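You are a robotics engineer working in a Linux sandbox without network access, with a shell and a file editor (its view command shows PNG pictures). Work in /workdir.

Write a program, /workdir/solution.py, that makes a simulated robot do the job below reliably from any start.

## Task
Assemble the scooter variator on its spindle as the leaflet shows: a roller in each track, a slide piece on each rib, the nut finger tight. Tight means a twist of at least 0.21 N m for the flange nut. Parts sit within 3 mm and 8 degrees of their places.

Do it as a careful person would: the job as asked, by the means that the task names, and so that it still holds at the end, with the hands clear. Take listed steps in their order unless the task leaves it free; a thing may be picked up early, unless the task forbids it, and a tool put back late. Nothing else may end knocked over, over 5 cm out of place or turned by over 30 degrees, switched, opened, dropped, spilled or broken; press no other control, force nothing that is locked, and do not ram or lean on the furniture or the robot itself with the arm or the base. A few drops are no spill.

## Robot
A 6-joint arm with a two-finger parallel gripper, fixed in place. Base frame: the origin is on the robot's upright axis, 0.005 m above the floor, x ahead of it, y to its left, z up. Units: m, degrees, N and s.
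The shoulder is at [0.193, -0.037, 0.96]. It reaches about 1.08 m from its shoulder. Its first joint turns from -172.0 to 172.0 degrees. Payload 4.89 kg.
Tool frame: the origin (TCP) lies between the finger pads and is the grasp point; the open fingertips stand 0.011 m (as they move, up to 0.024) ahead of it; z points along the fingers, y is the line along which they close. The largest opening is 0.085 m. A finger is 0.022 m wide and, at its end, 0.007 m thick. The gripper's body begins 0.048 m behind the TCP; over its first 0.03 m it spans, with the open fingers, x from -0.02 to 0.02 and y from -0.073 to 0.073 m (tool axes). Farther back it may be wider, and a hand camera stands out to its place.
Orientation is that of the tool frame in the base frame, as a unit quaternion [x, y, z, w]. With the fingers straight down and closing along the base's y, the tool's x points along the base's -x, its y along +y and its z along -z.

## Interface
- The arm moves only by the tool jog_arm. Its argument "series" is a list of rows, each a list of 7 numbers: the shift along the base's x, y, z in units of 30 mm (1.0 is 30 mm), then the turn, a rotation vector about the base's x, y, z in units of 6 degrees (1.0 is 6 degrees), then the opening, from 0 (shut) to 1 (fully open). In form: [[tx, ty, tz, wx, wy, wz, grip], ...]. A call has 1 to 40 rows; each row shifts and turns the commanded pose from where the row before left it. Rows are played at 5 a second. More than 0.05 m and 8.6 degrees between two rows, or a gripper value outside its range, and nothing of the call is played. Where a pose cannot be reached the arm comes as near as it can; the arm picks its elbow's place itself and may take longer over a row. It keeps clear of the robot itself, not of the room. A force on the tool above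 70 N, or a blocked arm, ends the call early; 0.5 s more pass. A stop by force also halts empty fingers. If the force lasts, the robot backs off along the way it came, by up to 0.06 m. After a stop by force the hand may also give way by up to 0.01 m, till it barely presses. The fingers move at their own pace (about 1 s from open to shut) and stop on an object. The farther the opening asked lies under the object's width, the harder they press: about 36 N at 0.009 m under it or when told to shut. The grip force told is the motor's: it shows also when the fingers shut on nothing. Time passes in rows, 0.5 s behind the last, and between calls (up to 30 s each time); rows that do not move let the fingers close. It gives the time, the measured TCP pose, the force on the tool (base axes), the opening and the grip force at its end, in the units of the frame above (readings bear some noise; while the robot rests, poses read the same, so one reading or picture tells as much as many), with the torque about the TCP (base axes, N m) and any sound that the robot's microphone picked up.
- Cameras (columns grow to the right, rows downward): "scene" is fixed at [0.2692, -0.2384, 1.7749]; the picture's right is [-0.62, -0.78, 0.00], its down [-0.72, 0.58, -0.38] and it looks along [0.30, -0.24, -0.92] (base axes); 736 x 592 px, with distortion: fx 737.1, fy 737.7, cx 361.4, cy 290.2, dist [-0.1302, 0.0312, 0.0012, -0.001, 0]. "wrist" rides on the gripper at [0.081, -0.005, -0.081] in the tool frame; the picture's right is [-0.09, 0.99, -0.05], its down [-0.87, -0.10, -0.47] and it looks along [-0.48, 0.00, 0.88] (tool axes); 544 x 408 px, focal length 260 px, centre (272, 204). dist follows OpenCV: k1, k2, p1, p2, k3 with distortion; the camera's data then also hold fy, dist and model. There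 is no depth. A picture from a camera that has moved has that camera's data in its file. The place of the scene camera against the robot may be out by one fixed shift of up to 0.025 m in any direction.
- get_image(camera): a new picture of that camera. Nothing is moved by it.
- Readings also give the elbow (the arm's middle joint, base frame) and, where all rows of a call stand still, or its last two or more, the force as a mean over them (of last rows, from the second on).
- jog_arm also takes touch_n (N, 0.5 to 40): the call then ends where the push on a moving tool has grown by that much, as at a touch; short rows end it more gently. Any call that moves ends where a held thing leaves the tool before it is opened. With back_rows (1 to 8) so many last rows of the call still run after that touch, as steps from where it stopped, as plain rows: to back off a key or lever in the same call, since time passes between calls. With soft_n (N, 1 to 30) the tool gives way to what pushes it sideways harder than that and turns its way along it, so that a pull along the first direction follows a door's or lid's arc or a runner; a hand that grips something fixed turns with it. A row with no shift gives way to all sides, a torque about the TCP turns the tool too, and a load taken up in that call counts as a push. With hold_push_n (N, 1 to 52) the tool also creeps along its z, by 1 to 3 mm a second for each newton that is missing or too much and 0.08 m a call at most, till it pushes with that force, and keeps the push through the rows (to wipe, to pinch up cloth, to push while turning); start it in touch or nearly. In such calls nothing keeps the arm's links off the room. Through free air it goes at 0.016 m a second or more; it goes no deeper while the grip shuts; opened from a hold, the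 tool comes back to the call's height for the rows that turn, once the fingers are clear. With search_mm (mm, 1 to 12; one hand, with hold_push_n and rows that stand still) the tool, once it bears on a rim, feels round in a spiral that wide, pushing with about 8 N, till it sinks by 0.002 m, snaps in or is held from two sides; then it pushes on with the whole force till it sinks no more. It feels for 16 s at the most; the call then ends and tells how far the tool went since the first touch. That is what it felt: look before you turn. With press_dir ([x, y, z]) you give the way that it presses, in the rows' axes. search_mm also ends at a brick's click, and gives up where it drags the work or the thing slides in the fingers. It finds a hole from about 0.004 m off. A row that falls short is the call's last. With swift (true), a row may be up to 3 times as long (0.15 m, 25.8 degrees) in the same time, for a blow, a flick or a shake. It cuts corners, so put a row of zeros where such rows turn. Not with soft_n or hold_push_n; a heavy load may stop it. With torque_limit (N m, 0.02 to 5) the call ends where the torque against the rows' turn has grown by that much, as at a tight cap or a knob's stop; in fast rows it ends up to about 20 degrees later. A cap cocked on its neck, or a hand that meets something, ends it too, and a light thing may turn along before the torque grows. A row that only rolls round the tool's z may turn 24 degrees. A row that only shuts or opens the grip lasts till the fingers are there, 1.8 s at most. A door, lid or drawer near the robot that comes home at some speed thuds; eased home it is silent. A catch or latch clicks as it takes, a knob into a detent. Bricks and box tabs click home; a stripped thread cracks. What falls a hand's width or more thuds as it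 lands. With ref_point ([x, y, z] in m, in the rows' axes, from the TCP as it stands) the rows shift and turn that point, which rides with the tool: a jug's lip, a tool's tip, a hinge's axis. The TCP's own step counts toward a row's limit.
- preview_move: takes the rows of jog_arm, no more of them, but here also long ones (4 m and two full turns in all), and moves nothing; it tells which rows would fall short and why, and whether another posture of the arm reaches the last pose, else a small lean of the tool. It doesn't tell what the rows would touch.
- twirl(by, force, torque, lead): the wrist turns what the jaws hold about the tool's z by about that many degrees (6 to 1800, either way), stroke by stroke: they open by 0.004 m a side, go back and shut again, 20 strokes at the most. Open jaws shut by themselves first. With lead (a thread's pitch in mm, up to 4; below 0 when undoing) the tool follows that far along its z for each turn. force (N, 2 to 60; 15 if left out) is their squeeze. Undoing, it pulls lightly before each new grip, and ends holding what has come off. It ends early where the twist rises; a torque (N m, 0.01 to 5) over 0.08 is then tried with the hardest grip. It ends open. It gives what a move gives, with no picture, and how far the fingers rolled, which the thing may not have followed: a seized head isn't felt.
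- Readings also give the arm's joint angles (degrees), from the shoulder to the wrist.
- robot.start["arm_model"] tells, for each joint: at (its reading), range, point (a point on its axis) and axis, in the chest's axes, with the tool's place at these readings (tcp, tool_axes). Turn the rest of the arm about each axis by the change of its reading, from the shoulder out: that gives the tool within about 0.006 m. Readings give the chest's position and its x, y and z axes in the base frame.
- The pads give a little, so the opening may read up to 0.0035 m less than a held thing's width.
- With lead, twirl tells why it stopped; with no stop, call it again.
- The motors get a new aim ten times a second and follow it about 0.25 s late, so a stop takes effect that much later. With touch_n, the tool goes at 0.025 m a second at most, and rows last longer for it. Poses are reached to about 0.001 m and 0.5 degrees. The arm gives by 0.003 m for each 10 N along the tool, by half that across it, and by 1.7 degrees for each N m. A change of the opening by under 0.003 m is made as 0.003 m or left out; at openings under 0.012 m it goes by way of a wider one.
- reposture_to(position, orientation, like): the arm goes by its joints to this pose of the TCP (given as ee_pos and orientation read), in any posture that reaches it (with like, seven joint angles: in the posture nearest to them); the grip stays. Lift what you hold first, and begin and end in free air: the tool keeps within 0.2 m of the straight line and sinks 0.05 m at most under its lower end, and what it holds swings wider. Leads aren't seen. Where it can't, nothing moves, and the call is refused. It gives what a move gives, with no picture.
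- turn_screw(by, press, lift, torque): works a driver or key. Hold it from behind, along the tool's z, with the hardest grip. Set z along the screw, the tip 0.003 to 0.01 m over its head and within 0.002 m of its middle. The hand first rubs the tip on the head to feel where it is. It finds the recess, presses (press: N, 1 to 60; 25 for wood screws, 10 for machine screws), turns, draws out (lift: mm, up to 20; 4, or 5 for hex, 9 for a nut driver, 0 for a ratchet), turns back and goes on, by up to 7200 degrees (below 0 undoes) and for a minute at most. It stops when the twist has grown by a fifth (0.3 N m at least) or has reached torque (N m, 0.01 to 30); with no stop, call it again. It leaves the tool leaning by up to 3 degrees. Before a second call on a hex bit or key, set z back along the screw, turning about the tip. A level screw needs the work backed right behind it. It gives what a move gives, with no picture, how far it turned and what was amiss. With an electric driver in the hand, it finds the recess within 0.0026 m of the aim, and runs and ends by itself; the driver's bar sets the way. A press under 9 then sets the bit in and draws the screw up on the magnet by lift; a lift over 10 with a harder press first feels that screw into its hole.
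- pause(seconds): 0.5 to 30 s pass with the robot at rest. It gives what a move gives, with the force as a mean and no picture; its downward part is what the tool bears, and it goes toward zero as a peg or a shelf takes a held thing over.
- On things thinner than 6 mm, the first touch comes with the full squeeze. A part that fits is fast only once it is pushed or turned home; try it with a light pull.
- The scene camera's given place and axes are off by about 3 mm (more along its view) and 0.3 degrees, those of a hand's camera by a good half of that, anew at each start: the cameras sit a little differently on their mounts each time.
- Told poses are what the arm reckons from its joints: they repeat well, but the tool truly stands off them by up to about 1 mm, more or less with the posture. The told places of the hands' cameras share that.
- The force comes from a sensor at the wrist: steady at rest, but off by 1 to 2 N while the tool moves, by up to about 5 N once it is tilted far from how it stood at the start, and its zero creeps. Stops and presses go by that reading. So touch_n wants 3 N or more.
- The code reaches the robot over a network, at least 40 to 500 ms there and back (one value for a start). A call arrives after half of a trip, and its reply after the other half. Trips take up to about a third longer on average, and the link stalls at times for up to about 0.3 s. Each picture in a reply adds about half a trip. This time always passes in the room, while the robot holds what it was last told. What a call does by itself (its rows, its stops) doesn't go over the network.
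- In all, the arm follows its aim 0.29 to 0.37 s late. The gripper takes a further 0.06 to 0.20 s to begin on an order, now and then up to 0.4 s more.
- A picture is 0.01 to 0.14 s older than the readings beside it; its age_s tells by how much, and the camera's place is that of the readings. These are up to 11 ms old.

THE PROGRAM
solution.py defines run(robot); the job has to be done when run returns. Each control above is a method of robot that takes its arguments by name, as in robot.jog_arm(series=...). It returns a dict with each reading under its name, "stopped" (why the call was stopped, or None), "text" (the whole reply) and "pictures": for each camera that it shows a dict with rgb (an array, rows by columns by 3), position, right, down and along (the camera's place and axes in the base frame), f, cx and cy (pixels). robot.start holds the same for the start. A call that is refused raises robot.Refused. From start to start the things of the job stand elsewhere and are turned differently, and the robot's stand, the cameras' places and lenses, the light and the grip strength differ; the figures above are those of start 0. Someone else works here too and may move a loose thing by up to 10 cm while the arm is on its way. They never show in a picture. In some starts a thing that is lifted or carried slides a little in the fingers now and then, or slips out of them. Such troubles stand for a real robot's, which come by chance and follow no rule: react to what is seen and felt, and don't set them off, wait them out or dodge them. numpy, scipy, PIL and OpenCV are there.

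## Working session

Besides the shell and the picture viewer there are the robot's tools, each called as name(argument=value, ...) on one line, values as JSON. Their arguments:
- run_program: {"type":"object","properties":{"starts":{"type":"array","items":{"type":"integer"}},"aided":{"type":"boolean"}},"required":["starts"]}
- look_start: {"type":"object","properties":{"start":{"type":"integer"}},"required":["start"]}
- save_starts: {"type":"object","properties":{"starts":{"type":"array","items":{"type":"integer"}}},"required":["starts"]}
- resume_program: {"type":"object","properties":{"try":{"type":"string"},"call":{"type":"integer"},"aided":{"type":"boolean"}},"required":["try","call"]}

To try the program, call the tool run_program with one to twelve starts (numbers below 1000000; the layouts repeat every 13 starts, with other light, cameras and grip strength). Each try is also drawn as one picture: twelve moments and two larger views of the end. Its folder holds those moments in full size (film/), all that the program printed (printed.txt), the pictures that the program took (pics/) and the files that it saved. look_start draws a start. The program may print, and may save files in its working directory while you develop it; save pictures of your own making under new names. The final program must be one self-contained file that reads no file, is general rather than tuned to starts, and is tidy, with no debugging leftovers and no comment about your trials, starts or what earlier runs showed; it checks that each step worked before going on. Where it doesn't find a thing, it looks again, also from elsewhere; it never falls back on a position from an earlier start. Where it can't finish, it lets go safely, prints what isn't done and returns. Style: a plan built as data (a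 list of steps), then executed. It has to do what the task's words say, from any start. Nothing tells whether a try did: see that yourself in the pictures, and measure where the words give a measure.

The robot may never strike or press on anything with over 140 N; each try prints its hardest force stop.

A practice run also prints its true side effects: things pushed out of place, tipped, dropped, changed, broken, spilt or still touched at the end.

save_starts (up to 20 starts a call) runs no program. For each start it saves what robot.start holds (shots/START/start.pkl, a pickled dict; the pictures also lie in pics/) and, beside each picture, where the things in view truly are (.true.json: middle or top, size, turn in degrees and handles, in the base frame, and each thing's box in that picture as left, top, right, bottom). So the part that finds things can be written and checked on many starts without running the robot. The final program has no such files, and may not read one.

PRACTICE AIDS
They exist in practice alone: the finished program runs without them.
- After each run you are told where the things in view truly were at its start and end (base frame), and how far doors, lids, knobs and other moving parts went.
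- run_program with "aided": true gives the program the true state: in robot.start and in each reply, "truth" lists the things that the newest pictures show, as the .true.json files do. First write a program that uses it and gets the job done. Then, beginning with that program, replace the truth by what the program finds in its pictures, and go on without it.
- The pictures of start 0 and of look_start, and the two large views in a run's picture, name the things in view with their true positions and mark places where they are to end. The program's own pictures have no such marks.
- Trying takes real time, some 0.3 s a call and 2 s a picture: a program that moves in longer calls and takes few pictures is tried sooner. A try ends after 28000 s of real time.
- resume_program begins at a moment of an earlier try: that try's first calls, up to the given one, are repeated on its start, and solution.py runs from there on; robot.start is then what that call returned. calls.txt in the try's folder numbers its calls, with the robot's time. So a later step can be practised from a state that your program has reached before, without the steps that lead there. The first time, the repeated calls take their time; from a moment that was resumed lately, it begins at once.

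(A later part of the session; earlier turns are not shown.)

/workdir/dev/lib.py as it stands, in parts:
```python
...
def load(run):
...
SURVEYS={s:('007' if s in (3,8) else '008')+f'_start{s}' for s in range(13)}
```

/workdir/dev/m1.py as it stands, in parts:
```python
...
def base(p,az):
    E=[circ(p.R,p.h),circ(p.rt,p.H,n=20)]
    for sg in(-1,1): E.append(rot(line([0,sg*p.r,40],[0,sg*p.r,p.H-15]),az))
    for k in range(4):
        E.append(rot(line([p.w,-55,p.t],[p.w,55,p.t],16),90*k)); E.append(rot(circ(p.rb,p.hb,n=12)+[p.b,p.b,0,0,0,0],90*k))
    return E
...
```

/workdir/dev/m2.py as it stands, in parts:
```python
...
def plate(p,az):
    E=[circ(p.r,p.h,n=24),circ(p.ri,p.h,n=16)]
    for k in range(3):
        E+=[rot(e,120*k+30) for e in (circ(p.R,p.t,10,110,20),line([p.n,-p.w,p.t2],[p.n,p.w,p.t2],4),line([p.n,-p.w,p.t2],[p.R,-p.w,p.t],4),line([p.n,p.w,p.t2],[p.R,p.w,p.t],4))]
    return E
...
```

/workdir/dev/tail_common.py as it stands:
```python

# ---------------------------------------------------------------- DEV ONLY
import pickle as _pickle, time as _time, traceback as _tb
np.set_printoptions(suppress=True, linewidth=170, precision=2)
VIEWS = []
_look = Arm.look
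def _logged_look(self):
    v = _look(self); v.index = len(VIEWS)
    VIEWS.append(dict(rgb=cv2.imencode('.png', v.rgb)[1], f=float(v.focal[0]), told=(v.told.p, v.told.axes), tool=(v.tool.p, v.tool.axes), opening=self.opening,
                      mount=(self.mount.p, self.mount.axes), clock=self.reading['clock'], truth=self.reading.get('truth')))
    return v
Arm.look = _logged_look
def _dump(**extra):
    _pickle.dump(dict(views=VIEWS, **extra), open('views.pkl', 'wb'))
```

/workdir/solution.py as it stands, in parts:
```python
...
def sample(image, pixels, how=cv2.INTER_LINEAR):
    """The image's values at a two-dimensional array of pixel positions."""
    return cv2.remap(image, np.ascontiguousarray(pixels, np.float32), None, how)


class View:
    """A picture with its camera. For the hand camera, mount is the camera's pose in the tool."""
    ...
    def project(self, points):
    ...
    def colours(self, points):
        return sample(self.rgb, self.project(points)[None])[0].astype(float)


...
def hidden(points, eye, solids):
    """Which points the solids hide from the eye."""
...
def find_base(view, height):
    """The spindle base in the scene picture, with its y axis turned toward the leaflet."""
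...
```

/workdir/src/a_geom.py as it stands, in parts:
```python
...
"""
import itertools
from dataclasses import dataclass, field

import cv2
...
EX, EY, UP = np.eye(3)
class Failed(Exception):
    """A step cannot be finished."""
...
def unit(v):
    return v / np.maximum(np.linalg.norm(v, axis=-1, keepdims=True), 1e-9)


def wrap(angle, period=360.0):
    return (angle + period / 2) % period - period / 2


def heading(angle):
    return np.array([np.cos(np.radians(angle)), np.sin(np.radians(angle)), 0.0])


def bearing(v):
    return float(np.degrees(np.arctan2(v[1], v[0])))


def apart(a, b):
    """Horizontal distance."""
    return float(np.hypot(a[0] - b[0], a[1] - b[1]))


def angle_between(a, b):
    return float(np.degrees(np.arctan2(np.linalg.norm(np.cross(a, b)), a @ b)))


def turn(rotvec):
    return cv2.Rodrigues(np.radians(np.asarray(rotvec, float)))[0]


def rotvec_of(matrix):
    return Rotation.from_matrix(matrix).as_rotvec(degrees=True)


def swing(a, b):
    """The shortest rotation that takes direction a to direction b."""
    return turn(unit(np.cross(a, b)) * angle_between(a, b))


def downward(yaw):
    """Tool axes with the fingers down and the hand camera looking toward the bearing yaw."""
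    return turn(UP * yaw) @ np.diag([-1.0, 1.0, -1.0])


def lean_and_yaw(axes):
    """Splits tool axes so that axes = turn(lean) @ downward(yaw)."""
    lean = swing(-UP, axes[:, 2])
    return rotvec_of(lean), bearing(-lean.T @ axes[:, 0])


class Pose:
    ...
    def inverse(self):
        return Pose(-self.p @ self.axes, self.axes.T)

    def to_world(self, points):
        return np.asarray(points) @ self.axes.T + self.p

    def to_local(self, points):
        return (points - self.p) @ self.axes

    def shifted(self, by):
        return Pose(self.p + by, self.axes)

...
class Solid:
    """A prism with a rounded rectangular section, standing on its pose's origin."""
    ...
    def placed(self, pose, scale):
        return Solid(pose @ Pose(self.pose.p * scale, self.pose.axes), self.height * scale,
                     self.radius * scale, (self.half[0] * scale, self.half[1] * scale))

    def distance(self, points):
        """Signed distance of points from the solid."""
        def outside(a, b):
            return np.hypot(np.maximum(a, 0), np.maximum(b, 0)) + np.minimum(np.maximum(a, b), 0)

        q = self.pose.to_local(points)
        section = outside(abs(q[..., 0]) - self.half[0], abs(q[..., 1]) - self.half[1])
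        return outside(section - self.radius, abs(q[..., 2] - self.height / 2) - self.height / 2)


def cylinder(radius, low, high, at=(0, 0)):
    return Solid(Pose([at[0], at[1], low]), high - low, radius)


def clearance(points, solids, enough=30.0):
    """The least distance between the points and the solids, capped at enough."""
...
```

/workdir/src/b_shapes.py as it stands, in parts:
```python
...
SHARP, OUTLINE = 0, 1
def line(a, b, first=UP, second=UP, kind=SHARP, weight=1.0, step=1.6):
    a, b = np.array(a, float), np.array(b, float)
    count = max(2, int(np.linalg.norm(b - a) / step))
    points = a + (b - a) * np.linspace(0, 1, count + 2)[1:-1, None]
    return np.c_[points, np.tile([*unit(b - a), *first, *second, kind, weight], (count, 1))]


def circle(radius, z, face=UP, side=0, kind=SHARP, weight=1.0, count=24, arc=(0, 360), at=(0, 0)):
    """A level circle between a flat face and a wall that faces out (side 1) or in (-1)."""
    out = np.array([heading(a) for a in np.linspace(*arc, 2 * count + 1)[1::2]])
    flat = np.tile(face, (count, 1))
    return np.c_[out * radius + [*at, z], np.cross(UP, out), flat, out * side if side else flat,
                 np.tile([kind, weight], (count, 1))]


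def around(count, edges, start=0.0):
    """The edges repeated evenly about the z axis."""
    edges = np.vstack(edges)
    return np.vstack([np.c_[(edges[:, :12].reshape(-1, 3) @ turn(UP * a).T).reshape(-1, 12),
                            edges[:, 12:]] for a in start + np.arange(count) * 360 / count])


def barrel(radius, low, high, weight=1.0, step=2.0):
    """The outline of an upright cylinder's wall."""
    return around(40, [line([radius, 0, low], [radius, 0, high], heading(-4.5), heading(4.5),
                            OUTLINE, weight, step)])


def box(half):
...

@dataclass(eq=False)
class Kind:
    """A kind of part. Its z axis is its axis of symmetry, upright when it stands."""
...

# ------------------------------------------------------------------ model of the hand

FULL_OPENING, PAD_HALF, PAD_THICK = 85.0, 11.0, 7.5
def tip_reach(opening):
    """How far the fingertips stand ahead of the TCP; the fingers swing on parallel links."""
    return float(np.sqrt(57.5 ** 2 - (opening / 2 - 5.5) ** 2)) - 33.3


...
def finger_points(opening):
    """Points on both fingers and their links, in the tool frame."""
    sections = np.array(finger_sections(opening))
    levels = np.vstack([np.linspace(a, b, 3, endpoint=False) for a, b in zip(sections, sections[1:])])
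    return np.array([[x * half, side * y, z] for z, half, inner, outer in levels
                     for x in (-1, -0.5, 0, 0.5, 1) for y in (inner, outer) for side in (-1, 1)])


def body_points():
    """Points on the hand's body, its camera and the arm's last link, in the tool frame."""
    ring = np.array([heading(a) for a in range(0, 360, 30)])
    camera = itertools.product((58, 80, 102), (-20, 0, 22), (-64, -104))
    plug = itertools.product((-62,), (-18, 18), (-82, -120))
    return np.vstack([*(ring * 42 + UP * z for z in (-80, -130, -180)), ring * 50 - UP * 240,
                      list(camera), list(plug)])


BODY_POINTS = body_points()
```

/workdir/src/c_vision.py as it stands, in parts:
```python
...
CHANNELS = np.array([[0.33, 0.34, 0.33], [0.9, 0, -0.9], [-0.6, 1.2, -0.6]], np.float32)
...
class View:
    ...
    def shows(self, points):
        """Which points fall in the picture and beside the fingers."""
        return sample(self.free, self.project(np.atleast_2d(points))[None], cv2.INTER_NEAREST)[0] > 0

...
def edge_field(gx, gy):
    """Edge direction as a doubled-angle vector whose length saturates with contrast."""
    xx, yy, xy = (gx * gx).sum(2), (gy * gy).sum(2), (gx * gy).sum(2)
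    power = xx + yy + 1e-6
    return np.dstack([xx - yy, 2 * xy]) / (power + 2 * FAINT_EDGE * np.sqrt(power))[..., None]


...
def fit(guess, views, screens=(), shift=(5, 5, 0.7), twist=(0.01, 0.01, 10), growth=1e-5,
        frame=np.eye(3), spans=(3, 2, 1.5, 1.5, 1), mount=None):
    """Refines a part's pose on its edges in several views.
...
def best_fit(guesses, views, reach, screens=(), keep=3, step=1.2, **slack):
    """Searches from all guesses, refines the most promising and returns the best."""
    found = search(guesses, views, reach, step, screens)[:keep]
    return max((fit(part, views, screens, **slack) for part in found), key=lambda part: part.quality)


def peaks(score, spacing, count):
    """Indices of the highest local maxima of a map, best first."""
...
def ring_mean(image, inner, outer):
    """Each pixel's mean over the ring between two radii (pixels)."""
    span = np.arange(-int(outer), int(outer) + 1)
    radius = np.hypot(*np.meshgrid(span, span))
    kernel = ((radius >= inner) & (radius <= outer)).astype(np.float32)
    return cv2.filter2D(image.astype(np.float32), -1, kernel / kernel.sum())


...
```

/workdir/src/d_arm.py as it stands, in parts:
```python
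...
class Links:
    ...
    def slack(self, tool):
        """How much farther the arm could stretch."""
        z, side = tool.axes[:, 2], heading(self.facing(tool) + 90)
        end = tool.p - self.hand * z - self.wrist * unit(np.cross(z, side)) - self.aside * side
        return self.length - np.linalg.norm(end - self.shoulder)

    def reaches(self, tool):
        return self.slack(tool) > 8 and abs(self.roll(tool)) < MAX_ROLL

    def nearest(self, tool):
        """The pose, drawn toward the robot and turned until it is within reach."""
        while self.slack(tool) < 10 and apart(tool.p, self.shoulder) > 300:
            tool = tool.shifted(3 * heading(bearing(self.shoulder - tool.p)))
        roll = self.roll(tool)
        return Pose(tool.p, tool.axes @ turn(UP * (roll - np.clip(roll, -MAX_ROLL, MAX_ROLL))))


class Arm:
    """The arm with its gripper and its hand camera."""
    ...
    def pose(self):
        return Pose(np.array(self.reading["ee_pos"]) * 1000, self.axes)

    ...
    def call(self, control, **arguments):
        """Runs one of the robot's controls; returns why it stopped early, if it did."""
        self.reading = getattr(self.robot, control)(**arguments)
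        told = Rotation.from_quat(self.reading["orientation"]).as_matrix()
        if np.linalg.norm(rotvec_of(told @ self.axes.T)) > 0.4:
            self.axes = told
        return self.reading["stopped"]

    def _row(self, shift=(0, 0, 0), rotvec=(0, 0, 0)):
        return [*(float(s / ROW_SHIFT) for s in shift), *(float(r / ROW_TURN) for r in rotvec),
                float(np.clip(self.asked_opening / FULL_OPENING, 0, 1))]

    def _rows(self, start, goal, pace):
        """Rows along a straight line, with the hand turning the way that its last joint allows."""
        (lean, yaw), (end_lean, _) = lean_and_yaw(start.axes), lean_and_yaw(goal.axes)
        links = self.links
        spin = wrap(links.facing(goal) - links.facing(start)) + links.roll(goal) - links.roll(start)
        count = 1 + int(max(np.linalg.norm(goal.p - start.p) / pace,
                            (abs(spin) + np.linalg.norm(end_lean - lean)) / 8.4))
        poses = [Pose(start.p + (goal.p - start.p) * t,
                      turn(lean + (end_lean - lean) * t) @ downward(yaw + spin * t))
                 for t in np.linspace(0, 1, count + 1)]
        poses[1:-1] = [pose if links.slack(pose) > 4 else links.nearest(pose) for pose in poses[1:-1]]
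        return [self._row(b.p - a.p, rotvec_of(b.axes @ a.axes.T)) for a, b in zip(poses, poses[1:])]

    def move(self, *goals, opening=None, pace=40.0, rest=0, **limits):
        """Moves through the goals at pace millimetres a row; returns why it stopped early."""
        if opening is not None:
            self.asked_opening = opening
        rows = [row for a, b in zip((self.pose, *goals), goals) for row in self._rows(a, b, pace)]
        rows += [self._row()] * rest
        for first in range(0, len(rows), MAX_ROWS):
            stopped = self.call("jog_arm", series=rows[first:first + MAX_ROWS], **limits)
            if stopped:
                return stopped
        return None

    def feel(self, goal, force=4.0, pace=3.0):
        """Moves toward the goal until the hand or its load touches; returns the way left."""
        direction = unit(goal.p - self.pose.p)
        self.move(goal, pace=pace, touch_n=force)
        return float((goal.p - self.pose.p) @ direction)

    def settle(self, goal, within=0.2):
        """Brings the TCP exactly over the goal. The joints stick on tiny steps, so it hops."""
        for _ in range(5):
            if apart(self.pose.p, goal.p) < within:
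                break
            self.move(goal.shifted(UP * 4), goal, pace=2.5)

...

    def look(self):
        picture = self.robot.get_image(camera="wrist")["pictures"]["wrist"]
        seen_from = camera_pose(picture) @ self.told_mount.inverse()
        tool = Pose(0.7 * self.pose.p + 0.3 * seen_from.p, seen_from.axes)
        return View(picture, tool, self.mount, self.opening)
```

View /workdir/v/b.png

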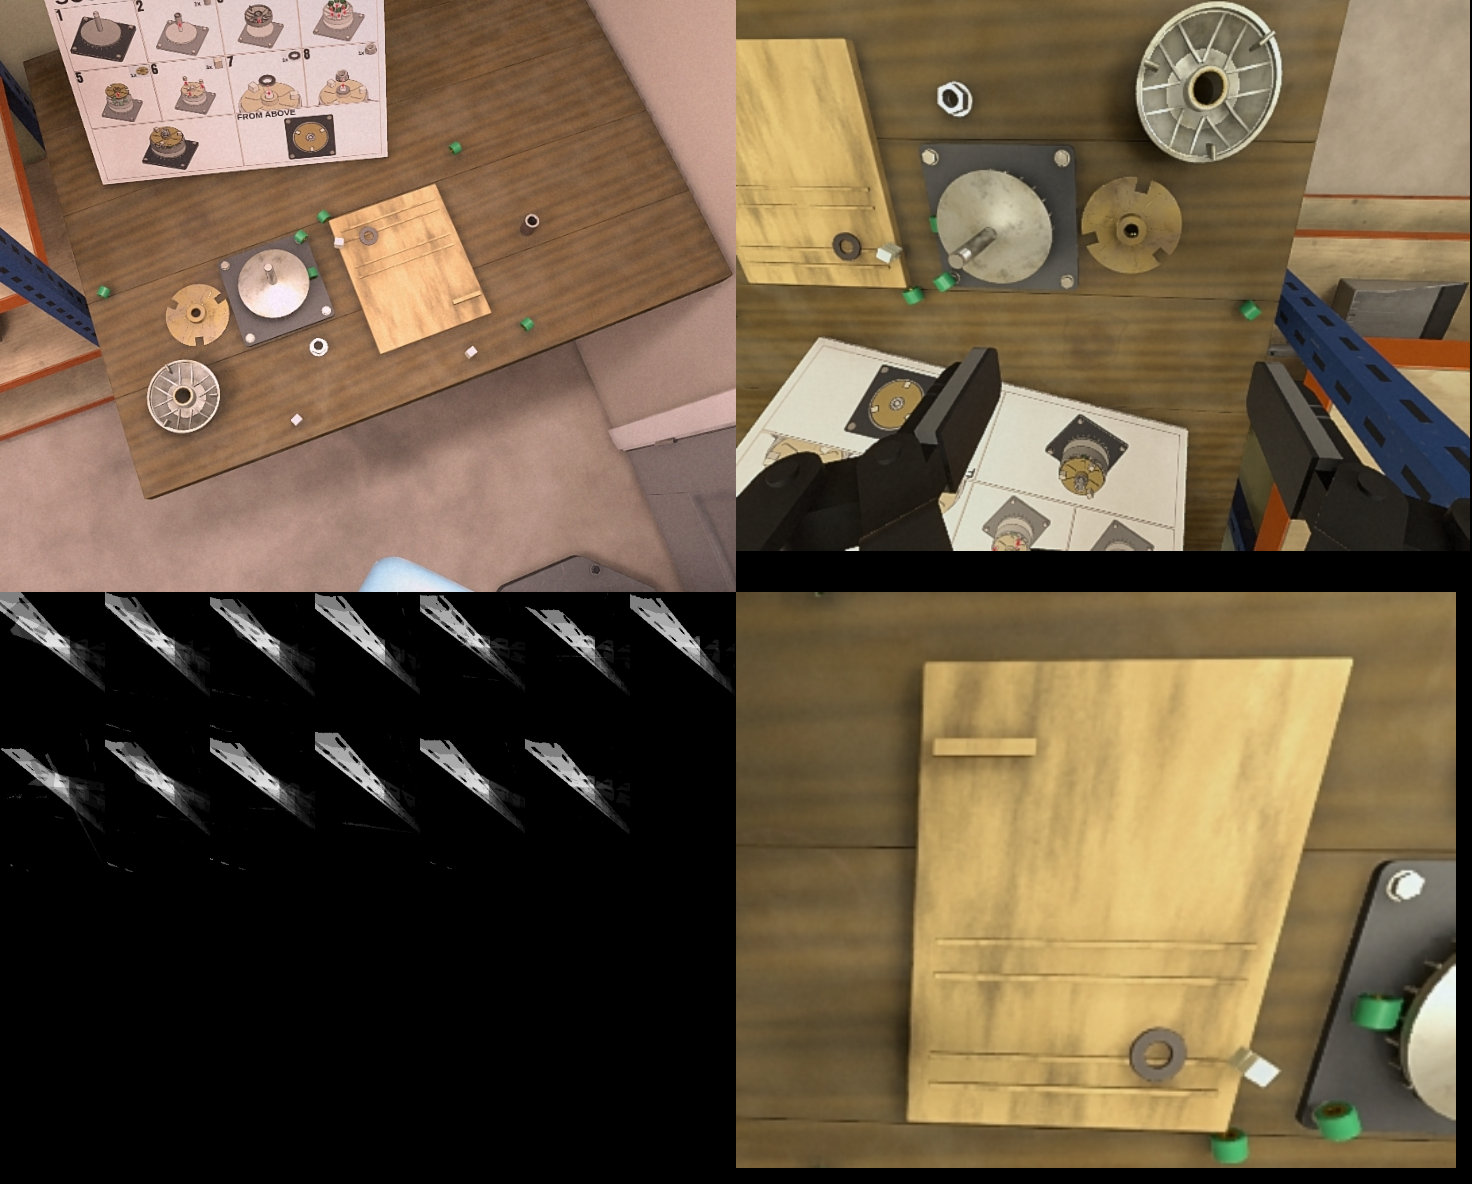

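```bash
cd /workdir && python - <<'E'
s=open('src/b_shapes.py').read()
a=s.index('@dataclass(eq=False)\nclass Kind'); b=s.index('# ------------------------------------------------------------------ model of the hand')
new='''def block(half, low, high, at=(0, 0), yaw=0.0):
    return Solid(Pose([at[0], at[1], low], turn(UP * yaw)), high - low, 0, half)


STANDING, LYING, SIDEWAYS, INVERTED = np.eye(3), turn(EX * 90), turn(EY * 90), turn(EX * 180)


@dataclass(eq=False)
class Kind:
    """A kind of part. Its z axis is its axis of symmetry, upright when it stands."""
    name: str
    edges: np.ndarray
    solids: list              # the last one is what the pads take hold of
    bite: float = 0.0         # how far the fingertips go down over it
    rests: tuple = ((STANDING, 0),)   # ways to lie, each with the turn after which it looks the same
    rings: tuple = ()         # radius and height over the bench of the circles that give it away
    colour: tuple = None      # mix of red, green and blue in which it alone stands out

    def __post_init__(self):
        self.edges = np.vstack(self.edges)
        points = self.edges[:, :3]
        self.radius = np.hypot(points[:, 0], points[:, 1]).max()
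        self.low = min(s.pose.p[2] for s in self.solids)
        self.high = max(s.pose.p[2] + s.height for s in self.solids)


BASE_HALF, BASE_TOP, BOLT_AT, DISC_TOP, SPINDLE_TOP = 62.0, 5.6, 52.3, 38.0, 95.8
TRACK_FLOOR, RIB_TOP, RIB_INNER, RIB_OUTER = 11.0, 38.0, 34.0, 42.5
ROLLER_RADIUS, ROLLER_HALF = 7.55, 6.2
SLIDER_HALF, SLOT_HALF, SLOT_TOP = np.array([5.75, 4.8, 8.1]), 1.65, 1.3
NOTCH_INNER, NOTCH_HALF = 30.0, 5.25
GREEN = (-1.6, 1.4, 0.2)

BASE = Kind("spindle base", [
    circle(45.9, 28.6, count=72), circle(4.65, SPINDLE_TOP, count=16), barrel(5.7, 42, 80, step=4),
    around(4, [line([BASE_HALF, -55, BASE_TOP], [BASE_HALF, 55, BASE_TOP], weight=0.6, step=6),
               circle(5.0, 10.5, count=10, at=(BOLT_AT, BOLT_AT))])],
    [block((BASE_HALF, BASE_HALF), 0, BASE_TOP), cylinder(46, 0, 29),
     cylinder(36, 0, 33), cylinder(20, 0, DISC_TOP), cylinder(6, 0, SPINDLE_TOP),
     *(cylinder(6.5, 0, 10.5, (a * BOLT_AT, b * BOLT_AT)) for a in (-1, 1) for b in (-1, 1))])
BOARD = Kind("parts board", [
    around(2, [line([80, -100, 10], [80, 100, 10], step=6), line([-80, 100, 10], [80, 100, 10], step=6)])],
    [block((80, 100), 0, 10), block((21, 4), 0, 20, (55, -69))])
BUSH = Kind("drive bush", [
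    circle(9.5, 33.1, side=1, count=32), circle(6.35, 32.9), barrel(9.6, 0, 33, 0.5, 4),
    circle(9.5, 0, -UP, 1, weight=0.3), circle(6.35, 0.2, -UP)],
    [cylinder(9.6, 0, 33.2)], bite=18, rests=((STANDING, 0), (LYING, 180)),
    rings=((9.5, 33), (6.35, 33)))
PULLEY = Kind("sliding pulley", [
    circle(46.2, 26.5, count=60), circle(43.3, 26.5, count=48, weight=0.6),
    circle(12.4, 32.1), circle(9.7, 32.1),
    around(6, [line([26, y, 16.8], [39, y, 24.2], weight=0.7, step=3)
               for y in (-8.5, -6.8, 6.8, 8.5)], start=30),
    around(3, [line([RIB_INNER, y, 37.8], [RIB_OUTER, y, 37.8]) for y in (-1.3, 1.3)]
           + [line([x, y, low], [x, y, 37.8], EX * out, EY * np.sign(y), OUTLINE, step=2.5)
              for x, low, out in ((RIB_INNER, 18, -1), (RIB_OUTER, 26, 1)) for y in (-1.3, 1.3)])],
    [cylinder(46, 0, 26.5), *(block((4.3, 1.3), 0, RIB_TOP, heading(a) * 38.2, a) for a in (0, 120, 240)),
     cylinder(12.5, 16, 32.1)], bite=13, rests=((STANDING, 120),),
    rings=((46.2, 26.5), (12.4, 32), (9.7, 32)))
ROLLER = Kind("roller", [
    circle(ROLLER_RADIUS - 0.2, ROLLER_HALF - 0.1, UP, 1, OUTLINE),
    circle(ROLLER_RADIUS - 0.2, 0.1 - ROLLER_HALF, -UP, 1, OUTLINE),
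    barrel(ROLLER_RADIUS, -ROLLER_HALF, ROLLER_HALF, step=1.3)],
    [cylinder(ROLLER_RADIUS, -ROLLER_HALF, ROLLER_HALF)], bite=9,
    rests=((LYING, 180), (STANDING, 0)), colour=GREEN)
PLATE = Kind("ramp plate", [
    circle(12.0, 13.2), circle(6.25, 13.2, count=16),
    around(3, [circle(41.9, 3.2, count=20, arc=(9, 111)),
               line([NOTCH_INNER, -NOTCH_HALF, 3.2], [NOTCH_INNER, NOTCH_HALF, 3.2]),
               *(line([NOTCH_INNER, y, 3.2], [41.5, y, 3.2]) for y in (-NOTCH_HALF, NOTCH_HALF))])],
    [cylinder(42, 0, 3.2), cylinder(12, 3.2, 13.3)], bite=8.2, rests=((STANDING, 120),),
    rings=((41.9, 3.2), (12, 13.2), (6.25, 13.2)))
SLIDER = Kind("slide piece", [box(SLIDER_HALF)],
              [block(SLIDER_HALF[:2], -SLIDER_HALF[2], SLIDER_HALF[2])], bite=6.5,
              rests=((STANDING, 180), (LYING, 180), (SIDEWAYS, 180)))
WASHER = Kind("thrust washer", [
    circle(12.4, 1.5, UP, 1, OUTLINE, count=40), circle(12.4, -1.5, -UP, 1, OUTLINE, count=40),
    circle(6.4, 1.5, UP, -1, OUTLINE), circle(6.4, -1.5, -UP, -1, OUTLINE)],
    [cylinder(12.5, -1.5, 1.5)], bite=2.8, rings=((12.4, 4), (6.4, 4)))
NUT = Kind("flange nut", [
    circle(11.95, 1.9, side=1, count=32, weight=0.7), circle(6.1, 12.6),
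    around(6, [line([9.0, -5.2, 12.6], [9.0, 5.2, 12.6], UP, EX, step=2)]),
    circle(11.95, 0, -UP, count=32), circle(6.4, 0, -UP)],
    [cylinder(12, 0, 2.2), cylinder(9.2, 2.2, 12.6)], bite=8.4,
    rests=((STANDING, 60), (INVERTED, 60), (turn(EY * 105), 360)),
    rings=((6.1, 12.6), (9.4, 12.6), (12, 2)))


@dataclass(eq=False)
class Part:
    kind: Kind
    pose: Pose
    scale: float
    quality: float = 0.0      # share of the model's visible edges found in the pictures

    def at(self, pose):
        return Part(self.kind, pose, self.scale)

    def solids(self):
        return [s.placed(self.pose, self.scale) for s in self.kind.solids]

    def centre(self):
        return self.pose.to_world(UP * (self.kind.low + self.kind.high) / 2 * self.scale)

    def hull(self):
        return np.vstack([solid.rims() for solid in self.solids()])

    def foot(self):
        return self.hull()[:, 2].min()

    def turned(self, rotation):
        """The same part, turned about its centre."""
        centre = self.centre()
        return self.at(Pose(centre + rotation @ (self.pose.p - centre), rotation @ self.pose.axes))

    def resting(self, spot):
        """The same part, shifted so that it rests on the spot."""
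        return self.at(self.pose.shifted(spot - [*self.centre()[:2], self.foot()]))

    def upmost(self):
        """The direction in the part that would be straight up if it lay on a level surface."""
        axes = self.pose.axes
        if self.kind is not SLIDER and abs(axes[2, 2]) < 0.7:
            return unit(UP - axes[:, 2] * axes[2, 2])
        index = abs(axes[2]).argmax() if self.kind is SLIDER else 2
        return axes[:, index] * np.sign(axes[2, index])

    def levelled(self):
        return self.turned(swing(self.upmost(), UP))


def ways_to_lie(kind, scale, spot):
    """The part on the spot, on each of its faces and turned every way."""
    return [Part(kind, Pose(spot, turn(UP * yaw) @ rest), scale).resting(spot)
            for rest, period in kind.rests for yaw in range(0, max(period, 1), 5 if kind.radius > 20 else 20)]


'''
s=s[:a]+new+s[b:]
a=s.index('def body_points'); 
s=s[:a]+'''def body_points():
    """Points on the hand's body, its camera and the arm's last link, in the tool frame."""
    ring = np.array([heading(a) for a in range(0, 360, 15)])
    camera = itertools.product(range(58, 103, 11), range(-22, 23, 11), (-64, -104))
    plug = itertools.product((-62, -51), range(-18, 19, 12), (-82, -120))
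    return np.vstack([*(ring * 42 + UP * z for z in (-80, -105, -130, -180)), ring * 50 - UP * 240,
                      list(camera), list(plug)])


BODY_POINTS = body_points()

'''
open('src/b_shapes.py','w').write(s)
s=open('src/a_geom.py').read()
s=s.replace('''    def distance(self, points):''','''    def rims(self):
        """Points round its lower and upper rim."""
        section = COMPASS * self.radius + np.sign(COMPASS) * [*self.half, 0]
        return self.pose.to_world(np.vstack([section, section + UP * self.height]))

    def distance(self, points):''')
s=s.replace('''def bearing(v):''','''COMPASS = np.array([heading(a) for a in np.arange(7.5, 360, 15)])


def bearing(v):''')
open('src/a_geom.py','w').write(s)
s=open('src/b_shapes.py').read()
s=s.replace('''    ring = np.array([heading(a) for a in range(0, 360, 15)])
''','').replace('ring * 42','COMPASS * 42').replace('ring * 50','COMPASS * 50')
open('src/b_shapes.py','w').write(s)
E
cat > src/e_bench.py <<'E'

# ------------------------------------------------------------------ the bench and what lies on it

class Chart:
    """Top-down maps of the bench round the spindle, drawn from several views."""
    CELL, CORNER, SIZE = 1.25, np.array([-380.0, -320.0]), (760, 500)

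    def __init__(self, frame, views):
        self.frame, self.views, self.edge_maps = frame, views, {}

    def place(self, row, column, height=0.0):
        u, v, height = np.broadcast_arrays(column * self.CELL, row * self.CELL, height)
        return self.frame.to_world(np.stack([u, v, height], -1) + [*self.CORNER, 0])

    def draw(self, height, feature):
        """A feature of the pictures, laid on the plane at that height; steep views count most."""
        cells = np.float32([[0, 0], [1, 0], [0, 1]])
        rows, columns = np.mgrid[:self.SIZE[1]:10, :self.SIZE[0]:10] + 5
        total, weight = 0.0, 1e-3
        for view in self.views:
            origin, right, up = view.camera.to_local(self.place(cells[:, 1], cells[:, 0], height))
            lens = np.array([[view.focal[0], 0, view.middle[0]], [0, view.focal[1], view.middle[1]], UP])
            image, free = (cv2.warpPerspective(source, lens @ np.c_[right - origin, up - origin, origin],
                                               self.SIZE, flags=cv2.INTER_LINEAR | cv2.WARP_INVERSE_MAP)
                           for source in (view.rgb, view.free))
            sight = view.camera.p - self.place(rows, columns, height)
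            steep = unit(sight)[..., 2] ** 5 * (sight @ view.camera.axes[:, 2] < 0)
            share = np.float32(cv2.resize(steep, self.SIZE) * cv2.erode(free, np.ones((7, 7))))[..., None]
            total, weight = total + share * np.atleast_3d(feature(np.float32(image))), weight + share
        return np.squeeze(total / weight)

    def edges(self, height):
        def directions(rgb):
            image = cv2.GaussianBlur(rgb @ CHANNELS.T, (0, 0), 0.6)
            return edge_field(cv2.Scharr(image, -1, 1, 0) / 32, cv2.Scharr(image, -1, 0, 1) / 32)

        height = 2.5 * round(height / 2.5)
        if height not in self.edge_maps:
            self.edge_maps[height] = self.draw(height, directions)
        return self.edge_maps[height]

    def outline(self, points, normals, height):
        """How well a level outline matches the edges, for each place of its origin."""
        half = int(abs(points).max() / self.CELL) + 2
        kernel = np.zeros((2 * half + 1, 2 * half + 1, 2), np.float32)
        (x, y), cells = normals.T[:2], np.round(points / self.CELL).astype(int) + half
        np.add.at(kernel, (cells[:, 1], cells[:, 0]), np.c_[x * x - y * y, 2 * x * y] / len(points))
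        return sum(cv2.filter2D(self.edges(height)[..., i], -1, kernel[..., i],
                                borderType=cv2.BORDER_CONSTANT) for i in (0, 1))

    def blobs(self, height, tone, radius):
        """How much a round patch stands out from its surroundings."""
        image = self.draw(height, tone)
        return ring_mean(image, 0, radius / self.CELL) - ring_mean(image, 2.2 * radius / self.CELL,
                                                                   3 * radius / self.CELL)

    def signs(self, kind, scale, lift):
        """How much each place looks like such a part, lying lift above the bench."""
        if kind is ROLLER:
            return self.blobs(lift + 10, lambda rgb: np.maximum(
                np.log((rgb[..., 1] + 12) / (np.maximum(rgb[..., 0], rgb[..., 2]) + 12)), 0), 5)
        if kind is SLIDER:
            image = self.draw(lift + 12, lambda rgb: rgb.min(2))
            speck = cv2.morphologyEx(image, cv2.MORPH_TOPHAT, np.ones((19, 19)))
            return ring_mean(speck, 0, 4 / self.CELL) - ring_mean(speck, 12 / self.CELL, 16 / self.CELL)
        out = np.array([heading(a) for a in range(0, 360, 3)])
        return np.mean([self.outline(out * r * scale, out, z * scale + lift) for r, z in kind.rings], 0)


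def find_board(chart):
    edges = BOARD.edges
    at, = peaks(chart.outline(edges[:, :2], np.cross(edges[:, 3:6], UP), 10), 1, 1)
    return fit(Part(BOARD, Pose(chart.place(*at), chart.frame.axes), 1.0), chart.views, growth=0.02)


def find_leaflet(chart):
    """The leaflet as a slab that leans back from its foot, and the two ends of that foot."""
    white = chart.draw(3, lambda rgb: rgb.min(2))
    white[:int((90 - chart.CORNER[1]) / chart.CELL)] = 0
    sheet = cv2.morphologyEx(np.uint8(white > 0.65 * np.percentile(white, 98)), cv2.MORPH_OPEN, np.ones((5, 25)))
    columns = np.flatnonzero(sheet.any(0))
    if len(columns) < 80:
        return [], []
    foot = chart.place(sheet.argmax(0)[columns], columns)
    dx, dy, x, y = cv2.fitLine(np.float32(foot[:, :2]), cv2.DIST_L1, 0, 0.01, 0.01).ravel()
    along = np.array([dx, dy, 0]) * np.sign(np.array([dx, dy, 0]) @ chart.frame.axes[:, 0])
    edge = Pose([x, y, chart.frame.p[2]], turn(UP * bearing(along)))
    spread = edge.to_local(foot)
    left, right = np.percentile(spread[abs(spread[:, 1]) <= np.median(abs(spread[:, 1])) + 5, 0], (0, 100))
    slab = edge @ Pose([(left + right) / 2, 0, 0], turn(-EX * 30)) @ Pose([0, 60, -10])
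    return [Solid(slab, 340, 0, ((right - left) / 2 + 10, 60))], [edge.to_world(EX * x) for x in (left, right)]


def find_rack(chart):
    """The rack beside the bench, as a wall through the near face of its blue post."""
    blue = np.mean([chart.draw(z, lambda rgb: rgb[..., 2] > 1.5 * rgb[..., 0] + 5) for z in (0, 50, 100, 150)], 0)
    post = chart.frame.to_local(chart.place(*np.nonzero(blue > 0.72)))
    post = post[abs(post[:, 0]) > 2 * BASE_HALF]
    if len(post) < 50:
        return []
    face = post[abs(post[:, 0]).argsort()[10], 0]
    return [block((200, 400), -100, 900, (face + 200 * np.sign(face), post[:, 1].min() + 385)).placed(chart.frame, 1)]


class Bench:
    """What is known of the workplace: the fixed things, the loose parts and the fitted ones."""

    def __init__(self, base, views):
        self.base, self.scale = base, base.scale
        self.frame = Pose(base.pose.p, turn(UP * base.pose.yaw))
        self.loose, self.fitted = [], []
        chart = Chart(self.frame, views)
        board, (leaflet, leaflet_foot) = find_board(chart), find_leaflet(chart)
        self.walls = leaflet + find_rack(chart)
        self.fixed = [base, board] if board.quality > 0.4 else [base]
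        self.top = block((2000, 2000), -200, 0).placed(self.frame, 1)
        self.footprints = [*leaflet_foot, *np.vstack([part.hull() for part in self.fixed])]

    def solids(self, but=None):
        """All that stands on the bench."""
        return [solid for part in self.fixed + self.fitted + self.loose if part is not but
                for solid in part.solids()]

    def ground(self, point, but=None):
        """The spot on which a part would rest there."""
        column = np.array([[*point[:2], self.frame.p[2] + z] for z in np.arange(0, 100, 0.2)])
        bearers = [part for part in self.fixed + self.fitted + self.loose
                   if part is not but and part.kind.radius > 20]
        inside = np.any([solid.distance(column) <= 0 for part in bearers for solid in part.solids()], 0)
        return column[max(np.flatnonzero(inside), default=0)]

    def detect(self, views, wanted):
        """Finds the loose parts anew; wanted tells how many there are of each kind."""
        chart, self.loose = Chart(self.frame, views), []
        for kind in (PULLEY, PLATE, ROLLER, BUSH, NUT, WASHER, SLIDER):
            if wanted.get(kind):
                score = np.max([chart.signs(kind, self.scale, lift) for lift in (0, 5, 10)], 0)
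                found = []
                for at in peaks(score, 13 / chart.CELL, wanted[kind] + (1 if kind.radius > 20 else 4)):
                    part = self.examine(kind, chart.place(*at), views)
                    part.sign = score[at]
                    found.append(part)
                self.dbg = getattr(self, 'dbg', []) + found
                self.loose += sorted(found, key=lambda part: -part.quality)[:wanted[kind]]

    def examine(self, kind, point, views):
        spot = self.ground(point)
        views = sorted((view for view in views if view.shows(spot + UP * 8)[0]),
                       key=lambda view: np.linalg.norm((view.camera.p - spot) * [1.5, 1.5, 1]))[:5]
        return best_fit(ways_to_lie(kind, self.scale, spot), views, 5, self.solids(), keep=2, shift=(3, 3, 2), twist=(3, 3, 10))

E
cat > dev/t_detect.py <<'E'
from lib import *
NAMES={'steel drive bush':BUSH,'sliding pulley':PULLEY,'green roller':ROLLER,'gold ramp plate':PLATE,'white slide piece':SLIDER,'black thrust washer':WASHER,'flange nut':NUT}
W={BUSH:1,PULLEY:1,ROLLER:6,PLATE:1,SLIDER:3,WASHER:1,NUT:1}
for s in map(int,sys.argv[1:]):
    d=load(SURVEYS[s]); t=time.time()
    b=Bench(d['base'],d['views']); t1=time.time(); b.detect(d['views'],W)
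    bd=b.fixed[-1]
    print('==',s,round(t1-t,1),round(time.time()-t1,1),'board',b.frame.to_local(bd.pose.p),round(bd.scale,3),round(bd.quality,2),'walls',[(b.frame.to_local(w.pose.p).round(),round(w.half[0])) for w in b.walls])
    for k in W:
        T=[np.array(x['centre'])*1000 for x in d['truth'] if NAMES.get(x['name']) is k]
        out=[]
        for p in b.dbg:
            if p.kind is k:
                e=min(apart(p.centre(),c) for c in T)
                out.append(f"{'+' if e<5 else '-'}{p.sign:.2f}/{p.quality:.2f}")
        print('  ',k.name[:6],' '.join(out))
E
python dev/t_detect.py 0 2 7 9 10 12
```

```text
== 0 0.8 10.2 board [179.91 -34.98  -0.36] 0.999 0.96 walls [(array([  0., 203., -39.]), 233), (array([-451.,  431., -100.]), 200)]
   drive  +0.84/0.85 -0.60/0.38 -0.43/0.17 -0.35/0.26 -0.34/0.17
   slidin +0.76/0.67 -0.38/0.14
   roller +0.40/0.83 +0.40/0.78 +0.39/0.74 +0.38/0.82 +0.38/0.80 +0.35/0.69 -0.19/0.13 -0.16/0.23 +0.10/0.47 -0.08/0.30
   ramp p +0.62/0.86 -0.45/0.20
   slide  +182.38/0.80 +178.16/0.81 +162.59/0.83 -113.78/0.30 -106.25/0.37 -97.94/0.32 -94.61/0.33
   thrust +0.71/0.82 -0.62/0.70 -0.58/0.65 -0.45/0.26 -0.44/0.26
   flange +0.73/0.86 -0.53/0.36 -0.45/0.28 -0.45/0.38 -0.43/0.40
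== 2 0.7 10.9 board [180.03 -35.01  -0.26] 1.0 0.96 walls [(array([ 47., 202., -39.]), 219), (array([-444.,  426., -100.]), 200)]
   drive  +0.90/0.89 -0.60/0.44 -0.41/0.42 -0.39/0.27 -0.34/0.23
   slidin +0.76/0.67 -0.40/0.13
   roller +0.52/0.73 +0.52/0.80 +0.51/0.87 +0.49/0.90 +0.47/0.84 +0.37/0.79 +0.16/0.42 +0.12/0.37 -0.10/0.18 -0.06/0.27
   ramp p +0.64/0.85 -0.48/0.23
   slide  +171.40/0.86 -132.27/0.21 +127.34/0.74 +117.94/0.80 -99.64/0.38 -98.67/0.34 -96.42/0.22
   thrust +0.70/0.82 -0.64/0.73 -0.61/0.65 -0.44/0.22 -0.43/0.31
   flange +0.76/0.86 -0.52/0.34 -0.48/0.30 -0.47/0.36 -0.47/0.30
== 7 0.7 11.0 board [179.99 -34.71  -0.21] 1.003 0.95 walls [(array([ 34., 221., -39.]), 206), (array([-445.,  415., -100.]), 200)]
   drive  +0.87/0.78 -0.73/0.37 -0.44/0.22 -0.34/0.22 -0.33/0.25
   slidin +0.78/0.59 -0.45/0.15
   roller +0.24/0.77 +0.24/0.60 +0.21/0.72 +0.21/0.70 +0.21/0.72 +0.19/0.72 +0.11/0.57 +0.09/0.30 -0.09/0.24 +0.03/0.37
   ramp p +0.63/0.83 -0.50/0.18
   slide  +167.41/0.75 +157.47/0.72 +155.54/0.75 -119.11/0.26 -118.82/0.21 -109.17/0.30 -108.47/0.26
   thrust +0.71/0.83 -0.67/0.69 -0.61/0.64 -0.48/0.19 -0.47/0.14
   flange +0.75/0.69 -0.55/0.38 -0.54/0.37 -0.53/0.29 -0.52/0.30
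== 9 0.7 10.8 board [179.95 -34.98  -0.4 ] 0.999 0.95 walls [(array([ 29., 209., -39.]), 215), (array([-428.,  421., -100.]), 200)]
   drive  +0.84/0.82 -0.63/0.36 -0.48/0.21 -0.40/0.29 -0.31/0.20
   slidin +0.73/0.59 -0.42/0.16
   roller +0.39/0.69 +0.38/0.58 +0.38/0.45 +0.38/0.82 +0.37/0.73 +0.37/0.71 +0.21/0.67 -0.05/0.21 -0.04/0.25 -0.03/0.23
   ramp p +0.50/0.64 -0.48/0.17
   slide  +163.75/0.75 +151.65/0.74 +149.50/0.71 -105.85/0.31 -100.82/0.32 -96.91/0.24 -93.21/0.19
   thrust -0.69/0.66 +0.64/0.79 -0.52/0.63 -0.46/0.25 -0.46/0.24
   flange +0.77/0.79 -0.53/0.26 -0.51/0.35 -0.45/0.28 -0.43/0.27
== 10 0.7 10.6 board [179.98 -35.1   -0.23] 0.998 0.96 walls [(array([ 32., 215., -39.]), 229), (array([-430.,  412., -100.]), 200)]
   drive  +0.84/0.89 -0.58/0.35 -0.40/0.34 -0.39/0.45 -0.34/0.25
   slidin +0.65/0.67 -0.33/0.16
   roller +0.40/0.81 +0.40/0.74 +0.39/0.80 +0.38/0.75 +0.36/0.84 +0.35/0.79 +0.06/0.36 -0.04/0.28 +0.04/0.42 -0.03/0.23
   ramp p +0.60/0.82 -0.46/0.22
   slide  +120.87/0.80 +114.75/0.76 +101.65/0.77 -82.82/0.31 -77.58/0.36 -75.17/0.37 -67.57/0.37
   thrust +0.65/0.84 -0.60/0.66 -0.53/0.63 -0.43/0.31 -0.43/0.31
   flange +0.65/0.87 -0.49/0.31 -0.48/0.41 -0.46/0.26 -0.45/0.28
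== 12 0.7 10.9 board [179.97 -34.81  -0.68] 0.999 0.94 walls [(array([ 22., 230., -39.]), 210), (array([-452.,  427., -100.]), 200)]
   drive  +0.82/0.89 -0.57/0.37 -0.49/0.41 -0.43/0.40 -0.39/0.26
   slidin +0.80/0.70 -0.35/0.19
   roller +0.46/0.87 +0.43/0.81 +0.41/0.87 +0.41/0.74 +0.41/0.76 +0.40/0.83 +0.25/0.81 -0.15/0.12 +0.14/0.46 -0.09/0.18
   ramp p +0.71/0.93 -0.47/0.28
   slide  +159.91/0.76 +157.58/0.85 +124.25/0.81 -104.07/0.36 -101.04/0.45 -100.15/0.33 -99.54/0.36
   thrust +0.67/0.84 -0.66/0.65 -0.64/0.61 -0.48/0.34 -0.46/0.30
   flange +0.78/0.83 -0.55/0.33 -0.50/0.44 -0.46/0.28 -0.45/0.39
```

```bash
cd /workdir && python - <<'E'
s=open('src/e_bench.py').read()
a=s.index('def find_rack')
s=s[:a]+'''def find_rack(chart):
    """The rack beside the bench, as a wall through the near face of its blue post."""
    ground = chart.place(*np.mgrid[:chart.SIZE[1]:2, :chart.SIZE[0]:2])
    blue, seen = 0, 1
    for view, height in itertools.product(chart.views, range(0, 260, 40)):
        pixels = view.project(ground + UP * height)
        rgb, free = sample(view.rgb, pixels).astype(int), sample(view.free, pixels, cv2.INTER_NEAREST) > 0
        blue, seen = blue + (free & (rgb[..., 2] > 1.5 * rgb[..., 0] + 5)), seen + free
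    post = chart.frame.to_local(ground[(blue > 0.7 * seen) & (seen > 8)])
    post = post[abs(post[:, 0]) > 2 * BASE_HALF]
    if len(post) < 20:
        return []
    face = post[abs(post[:, 0]).argsort()[2]]
    return [block((200, 400), -100, 900, face[:2] + [200 * np.sign(face[0]), 370]).placed(chart.frame, 1)]


class Bench:
    """What is known of the workplace: the fixed things, the loose parts and the fitted ones."""

    def __init__(self, base, views):
        self.base, self.scale = base, base.scale
        self.frame = Pose(base.pose.p, turn(UP * base.pose.yaw))
        self.loose, self.fitted = [], []
        chart = Chart(self.frame, views)
        board, (leaflet, leaflet_foot) = find_board(chart), find_leaflet(chart)
        self.walls = leaflet + find_rack(chart)
        self.fixed = [base, board] if board.quality > FOUND else [base]
        self.top = block((2000, 2000), -200, 0).placed(self.frame, 1)
        self.footprints = [*leaflet_foot, *np.vstack([part.hull() for part in self.fixed])]

    def things(self, but=None):
        return [part for part in self.fixed + self.fitted + self.loose if part is not but]

    def solids(self, but=None):
        return [solid for part in self.things(but) for solid in part.solids()]

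    def mounted(self, kind):
        return [part for part in self.fitted if part.kind is kind]

    def ground(self, point, but=None):
        """The spot on which a part would rest there."""
        column = np.array([[*point[:2], self.frame.p[2] + z] for z in np.arange(0, 100, 0.2)])
        inside = np.any([solid.distance(column) <= 0 for part in self.things(but) if part.kind.radius > 20
                         for solid in part.solids()], 0)
        return column[max(np.flatnonzero(inside), default=0)]

    def recognise(self, kind, point, views, reach=5.0, but=None):
        """The best explanation of the views by such a part, lying anyhow near the point."""
        return best_fit(ways_to_lie(kind, self.scale, self.ground(point, but)), views, reach,
                        self.solids(but), **LOOSE)

    def take_stock(self, views, wanted):
        """Finds the loose parts anew; wanted tells how many there are of each kind."""
        chart, self.loose = Chart(self.frame, views), []
        kinds = [kind for kind in (PULLEY, PLATE, ROLLER, BUSH, NUT, WASHER, SLIDER) if wanted[kind]]
        for kind in kinds:
            signs = np.max([chart.signs(kind, self.scale, lift) for lift in (0, 5, 10)], 0)
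            self._gather(kind, wanted[kind], chart, peaks(signs, 11 / chart.CELL, wanted[kind] + 7))
        for kind in kinds:
            if sum(part.kind is kind for part in self.loose) < wanted[kind]:
                self._gather(kind, wanted[kind], chart, peaks(chart.oddness(), 15 / chart.CELL, 40))
        self.footprints += [part.centre() for part in self.loose]
        print("stock", [(p.kind.name[:6], round(p.quality, 2)) for p in self.loose if p.quality < 0.6], len(self.loose), "of", sum(wanted.values()))  #DBG

    def _gather(self, kind, count, chart, cells):
        """Examines the places in turn, and adds the best finds until there are count such parts."""
        def taken(point, parts):
            return any(solid.distance(point) < 2 for part in parts for solid in part.solids()[part.kind.radius > 20:])

        count -= sum(part.kind is kind for part in self.loose)
        found = []
        for cell in cells:
            spot = self.ground(chart.place(*cell))
            views = sorted((view for view in chart.views if view.shows(spot + UP * 8)[0]),
                           key=lambda view: np.linalg.norm((view.camera.p - spot) * [1.5, 1.5, 1]))[:5]
            if len(views) < 2 or taken(spot + UP * 4, self.things()):
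                continue
            part = self.recognise(kind, spot, views)
            if part.quality > GLIMPSED and not taken(part.centre(), self.things()):
                rivals = [other for other in found if taken(part.centre(), [other])]
                if all(part.quality > other.quality for other in rivals):
                    found = [other for other in found if other not in rivals] + [part]
            if sum(part.quality > FOUND for part in found) >= count:
                break
        self.loose += sorted(found, key=lambda part: -part.quality)[:count]

    def free_spots(self, part):
        """Clear places on the bench top for a part, the roomiest and nearest first."""
        known = cv2.convexHull(np.float32(self.footprints)[:, :2].copy())
        spots = self.frame.to_world([[u, v, 0] for u in range(-300, 400, 15) for v in range(-240, 240, 15)])
        inside = np.array([cv2.pointPolygonTest(known, spot[:2].tolist(), True) for spot in spots])
        room = np.min([solid.distance(spots + UP * 2) for solid in self.solids() + self.walls], 0) - part.kind.radius
        merit = (np.minimum(room, 35) + 0.6 * np.minimum(inside, 50)
                 - 0.03 * np.linalg.norm(spots - part.centre(), axis=1))
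        return [spots[i] for i in np.argsort(-merit) if inside[i] > 5 and room[i] > 4]

'''
s=s.replace('''    def signs(self, kind''','''    def oddness(self):
        """How much each place differs from its surroundings, whatever lies there."""
        return np.linalg.norm(self.blobs(10, lambda rgb: np.log(rgb + 12) @ (CHANNELS.T * np.float32([1, 3, 3])), 8), axis=2)

    def signs(self, kind''')
s=s.replace('''class Chart:''','''GLIMPSED, FOUND = 0.42, 0.55          # qualities of a fit: worth a closer look, and convincing
LOOSE = dict(shift=(3, 3, 2), twist=(5, 5, 10))


class Chart:''')
open('src/e_bench.py','w').write(s)
E
cat > src/f_grips.py <<'E'

# ------------------------------------------------------------------ grips

def slot_evidence(slider, views, screens):
    """How plainly the views show the dark slot where this pose has it: at +x and underneath."""
    hx, _, hz = SLIDER_HALF
    faces = ((EX, [[hx, 0, z] for z in np.linspace(1.2 - hz, SLOT_TOP - 1.2, 6)]),
             (-UP, [[x, 0, -hz] for x in np.linspace(-1.5, hx - 1, 6)]))
    evidence = 0.0
    for normal, marks in faces:
        darkness, weight = 0.0, 0.15
        for view in views:
            slot, *legs = (slider.pose.to_world((marks + EY * y) * slider.scale) for y in (0, -3.2, 3.2))
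            facing = unit(view.camera.p - slot[0]) @ slider.pose.axes @ normal
            if facing > 0.3 and view.shows(slot).all() and not hidden(slot, view.camera.p, screens).any():
                light = np.minimum(*(view.colours(leg).mean(1) for leg in legs))
                darkness += facing ** 2 * np.mean(1 - view.colours(slot).mean(1) / np.maximum(light, 1))
                weight += facing ** 2
        evidence += darkness / weight
    return evidence


def lies_right(part):
    """Whether the part lies on the face on which it is fitted."""
    upward = part.upmost() @ part.pose.axes[:, 2]
    if part.kind is ROLLER:
        return abs(upward) < 0.5
    return (abs(upward) if part.kind in (BUSH, WASHER) else upward) > 0.5


@dataclass
class Grip:
    tool: Pose
    opening: float            # on the way down
    up: np.ndarray            # the direction in the part that is to be up when it is set down
    final: bool               # whether the part can be fitted from this grip


def grip_options(part):
    """Ways to hold a part, the best first: cost, tool axes, shift along the pads, up, final."""
    kind, up, axis = part.kind, part.upmost(), part.pose.axes[:, 2]
    level, on_end = swing(UP, up), abs(up @ axis) > 0.5
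    square = bearing(level.T @ (part.pose.axes[:, 0] if on_end else axis))
    if kind is WASHER:
        square = bearing(up)
    options = []
    for yaw, tilt, shift in itertools.product(range(0, 360, 15), (0, -10, 10, -20, 20, -32, 32, -45, 45),
                                              (0, -4, 4, -7, 7)):
        skew, crosswise = 0.0, False
        if kind is NUT and on_end:
            skew = abs(wrap(yaw - 90, 60))
        elif kind is SLIDER or not on_end:
            skew = abs(wrap(yaw, 90))
            crosswise = (abs(wrap(yaw, 180)) > 45) != (kind is ROLLER)
        axes = level @ downward(square + yaw) @ turn(EY * tilt)
        cost = 0.5 * skew + 1.2 * abs(shift) + 0.4 * abs(90 - angle_between(axes[:, 1], UP))
        if lies_right(part):
            final = not (skew or crosswise or tilt or shift)
            options.append((cost + 0.4 * abs(tilt) + 30 * (not final), axes, shift, up, final))
        elif abs(tilt) > 30:
            back = unit(up * (axes[:, 2] @ up) - axes[:, 2])
            if on_end or (abs(back @ axis) if kind is BUSH else back @ axis) > 0.9:
                options.append((cost + skew + 45 - abs(tilt), axes, shift, back, False))
        else:
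            options.append((cost + 0.4 * abs(tilt) + 40 + 10 * crosswise, axes, shift, up, False))
    return options


def grip_on(part, axes, shift, gap, obstacles):
    """The tool's pose and opening for such a grip, as deep as the obstacles allow, or None."""
    handle = part.solids()[-1]
    rims = handle.rims()
    local = (rims - rims.mean(0)) @ axes
    upright = lies_right(part)
    opening = np.ptp((rims if upright else part.hull()) @ axes[:, 1]) + 2 * gap
    bite = part.kind.bite * part.scale + local[:, 2].min()
    straight = upright and axes[:, 2] @ part.upmost() < -0.99
    depth = bite if straight else max(bite, 3.5)
    tip = tip_reach(np.ptp(local[:, 1]))
    tool = Pose(rims.mean(0) + axes @ [shift, 0, depth - tip], axes)
    fingers = np.vstack([finger_points(opening), finger_points(opening - 2 * gap)[:20]])
    spare, most = (0.15, 1.2) if part.kind is WASHER else (0.9, 2.5 if straight else 6.5)
    for lift in np.linspace(0, most, 7):
        if clearance(tool.to_world(fingers) + UP * lift, obstacles, 2) >= spare:
            return tool.shifted(UP * lift), opening
    return None

E
cat > src/g_hand.py <<'E'

# ------------------------------------------------------------------ looking, picking and carrying

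HOVER = 45.0                  # how far the hand rises from a grip before it moves sideways
IN_HAND = dict(shift=(2, 0.3, 0.05), spans=(3, 2, 1.5, 1))


class Retry(Exception):
    """This attempt came to nothing; the part is no longer in the hand."""


class Handler:
    """Moves the hand about the bench: looks at parts, picks them up and sets them down."""

    def __init__(self, arm, bench):
        self.arm, self.bench, self.links = arm, bench, arm.links
        self.held = None              # the part in the fingers, in the tool frame
        self.blocked = []             # tool poses on the way to which the hand met something

    def room(self, tool, opening):
        """How far the hand and its load would be from everything else."""
        points = np.vstack([finger_points(opening), BODY_POINTS] + ([self.held.hull()] if self.held else []))
        return clearance(tool.to_world(points), self.bench.solids() + self.bench.walls + [self.bench.top], 15)

    def travel(self, goal, opening=None):
        """Goes to the goal from above, by the lowest way that clears everything."""
        arm, frame = self.arm, self.bench.frame
        start, widest = arm.pose, max(arm.opening, opening or 0)
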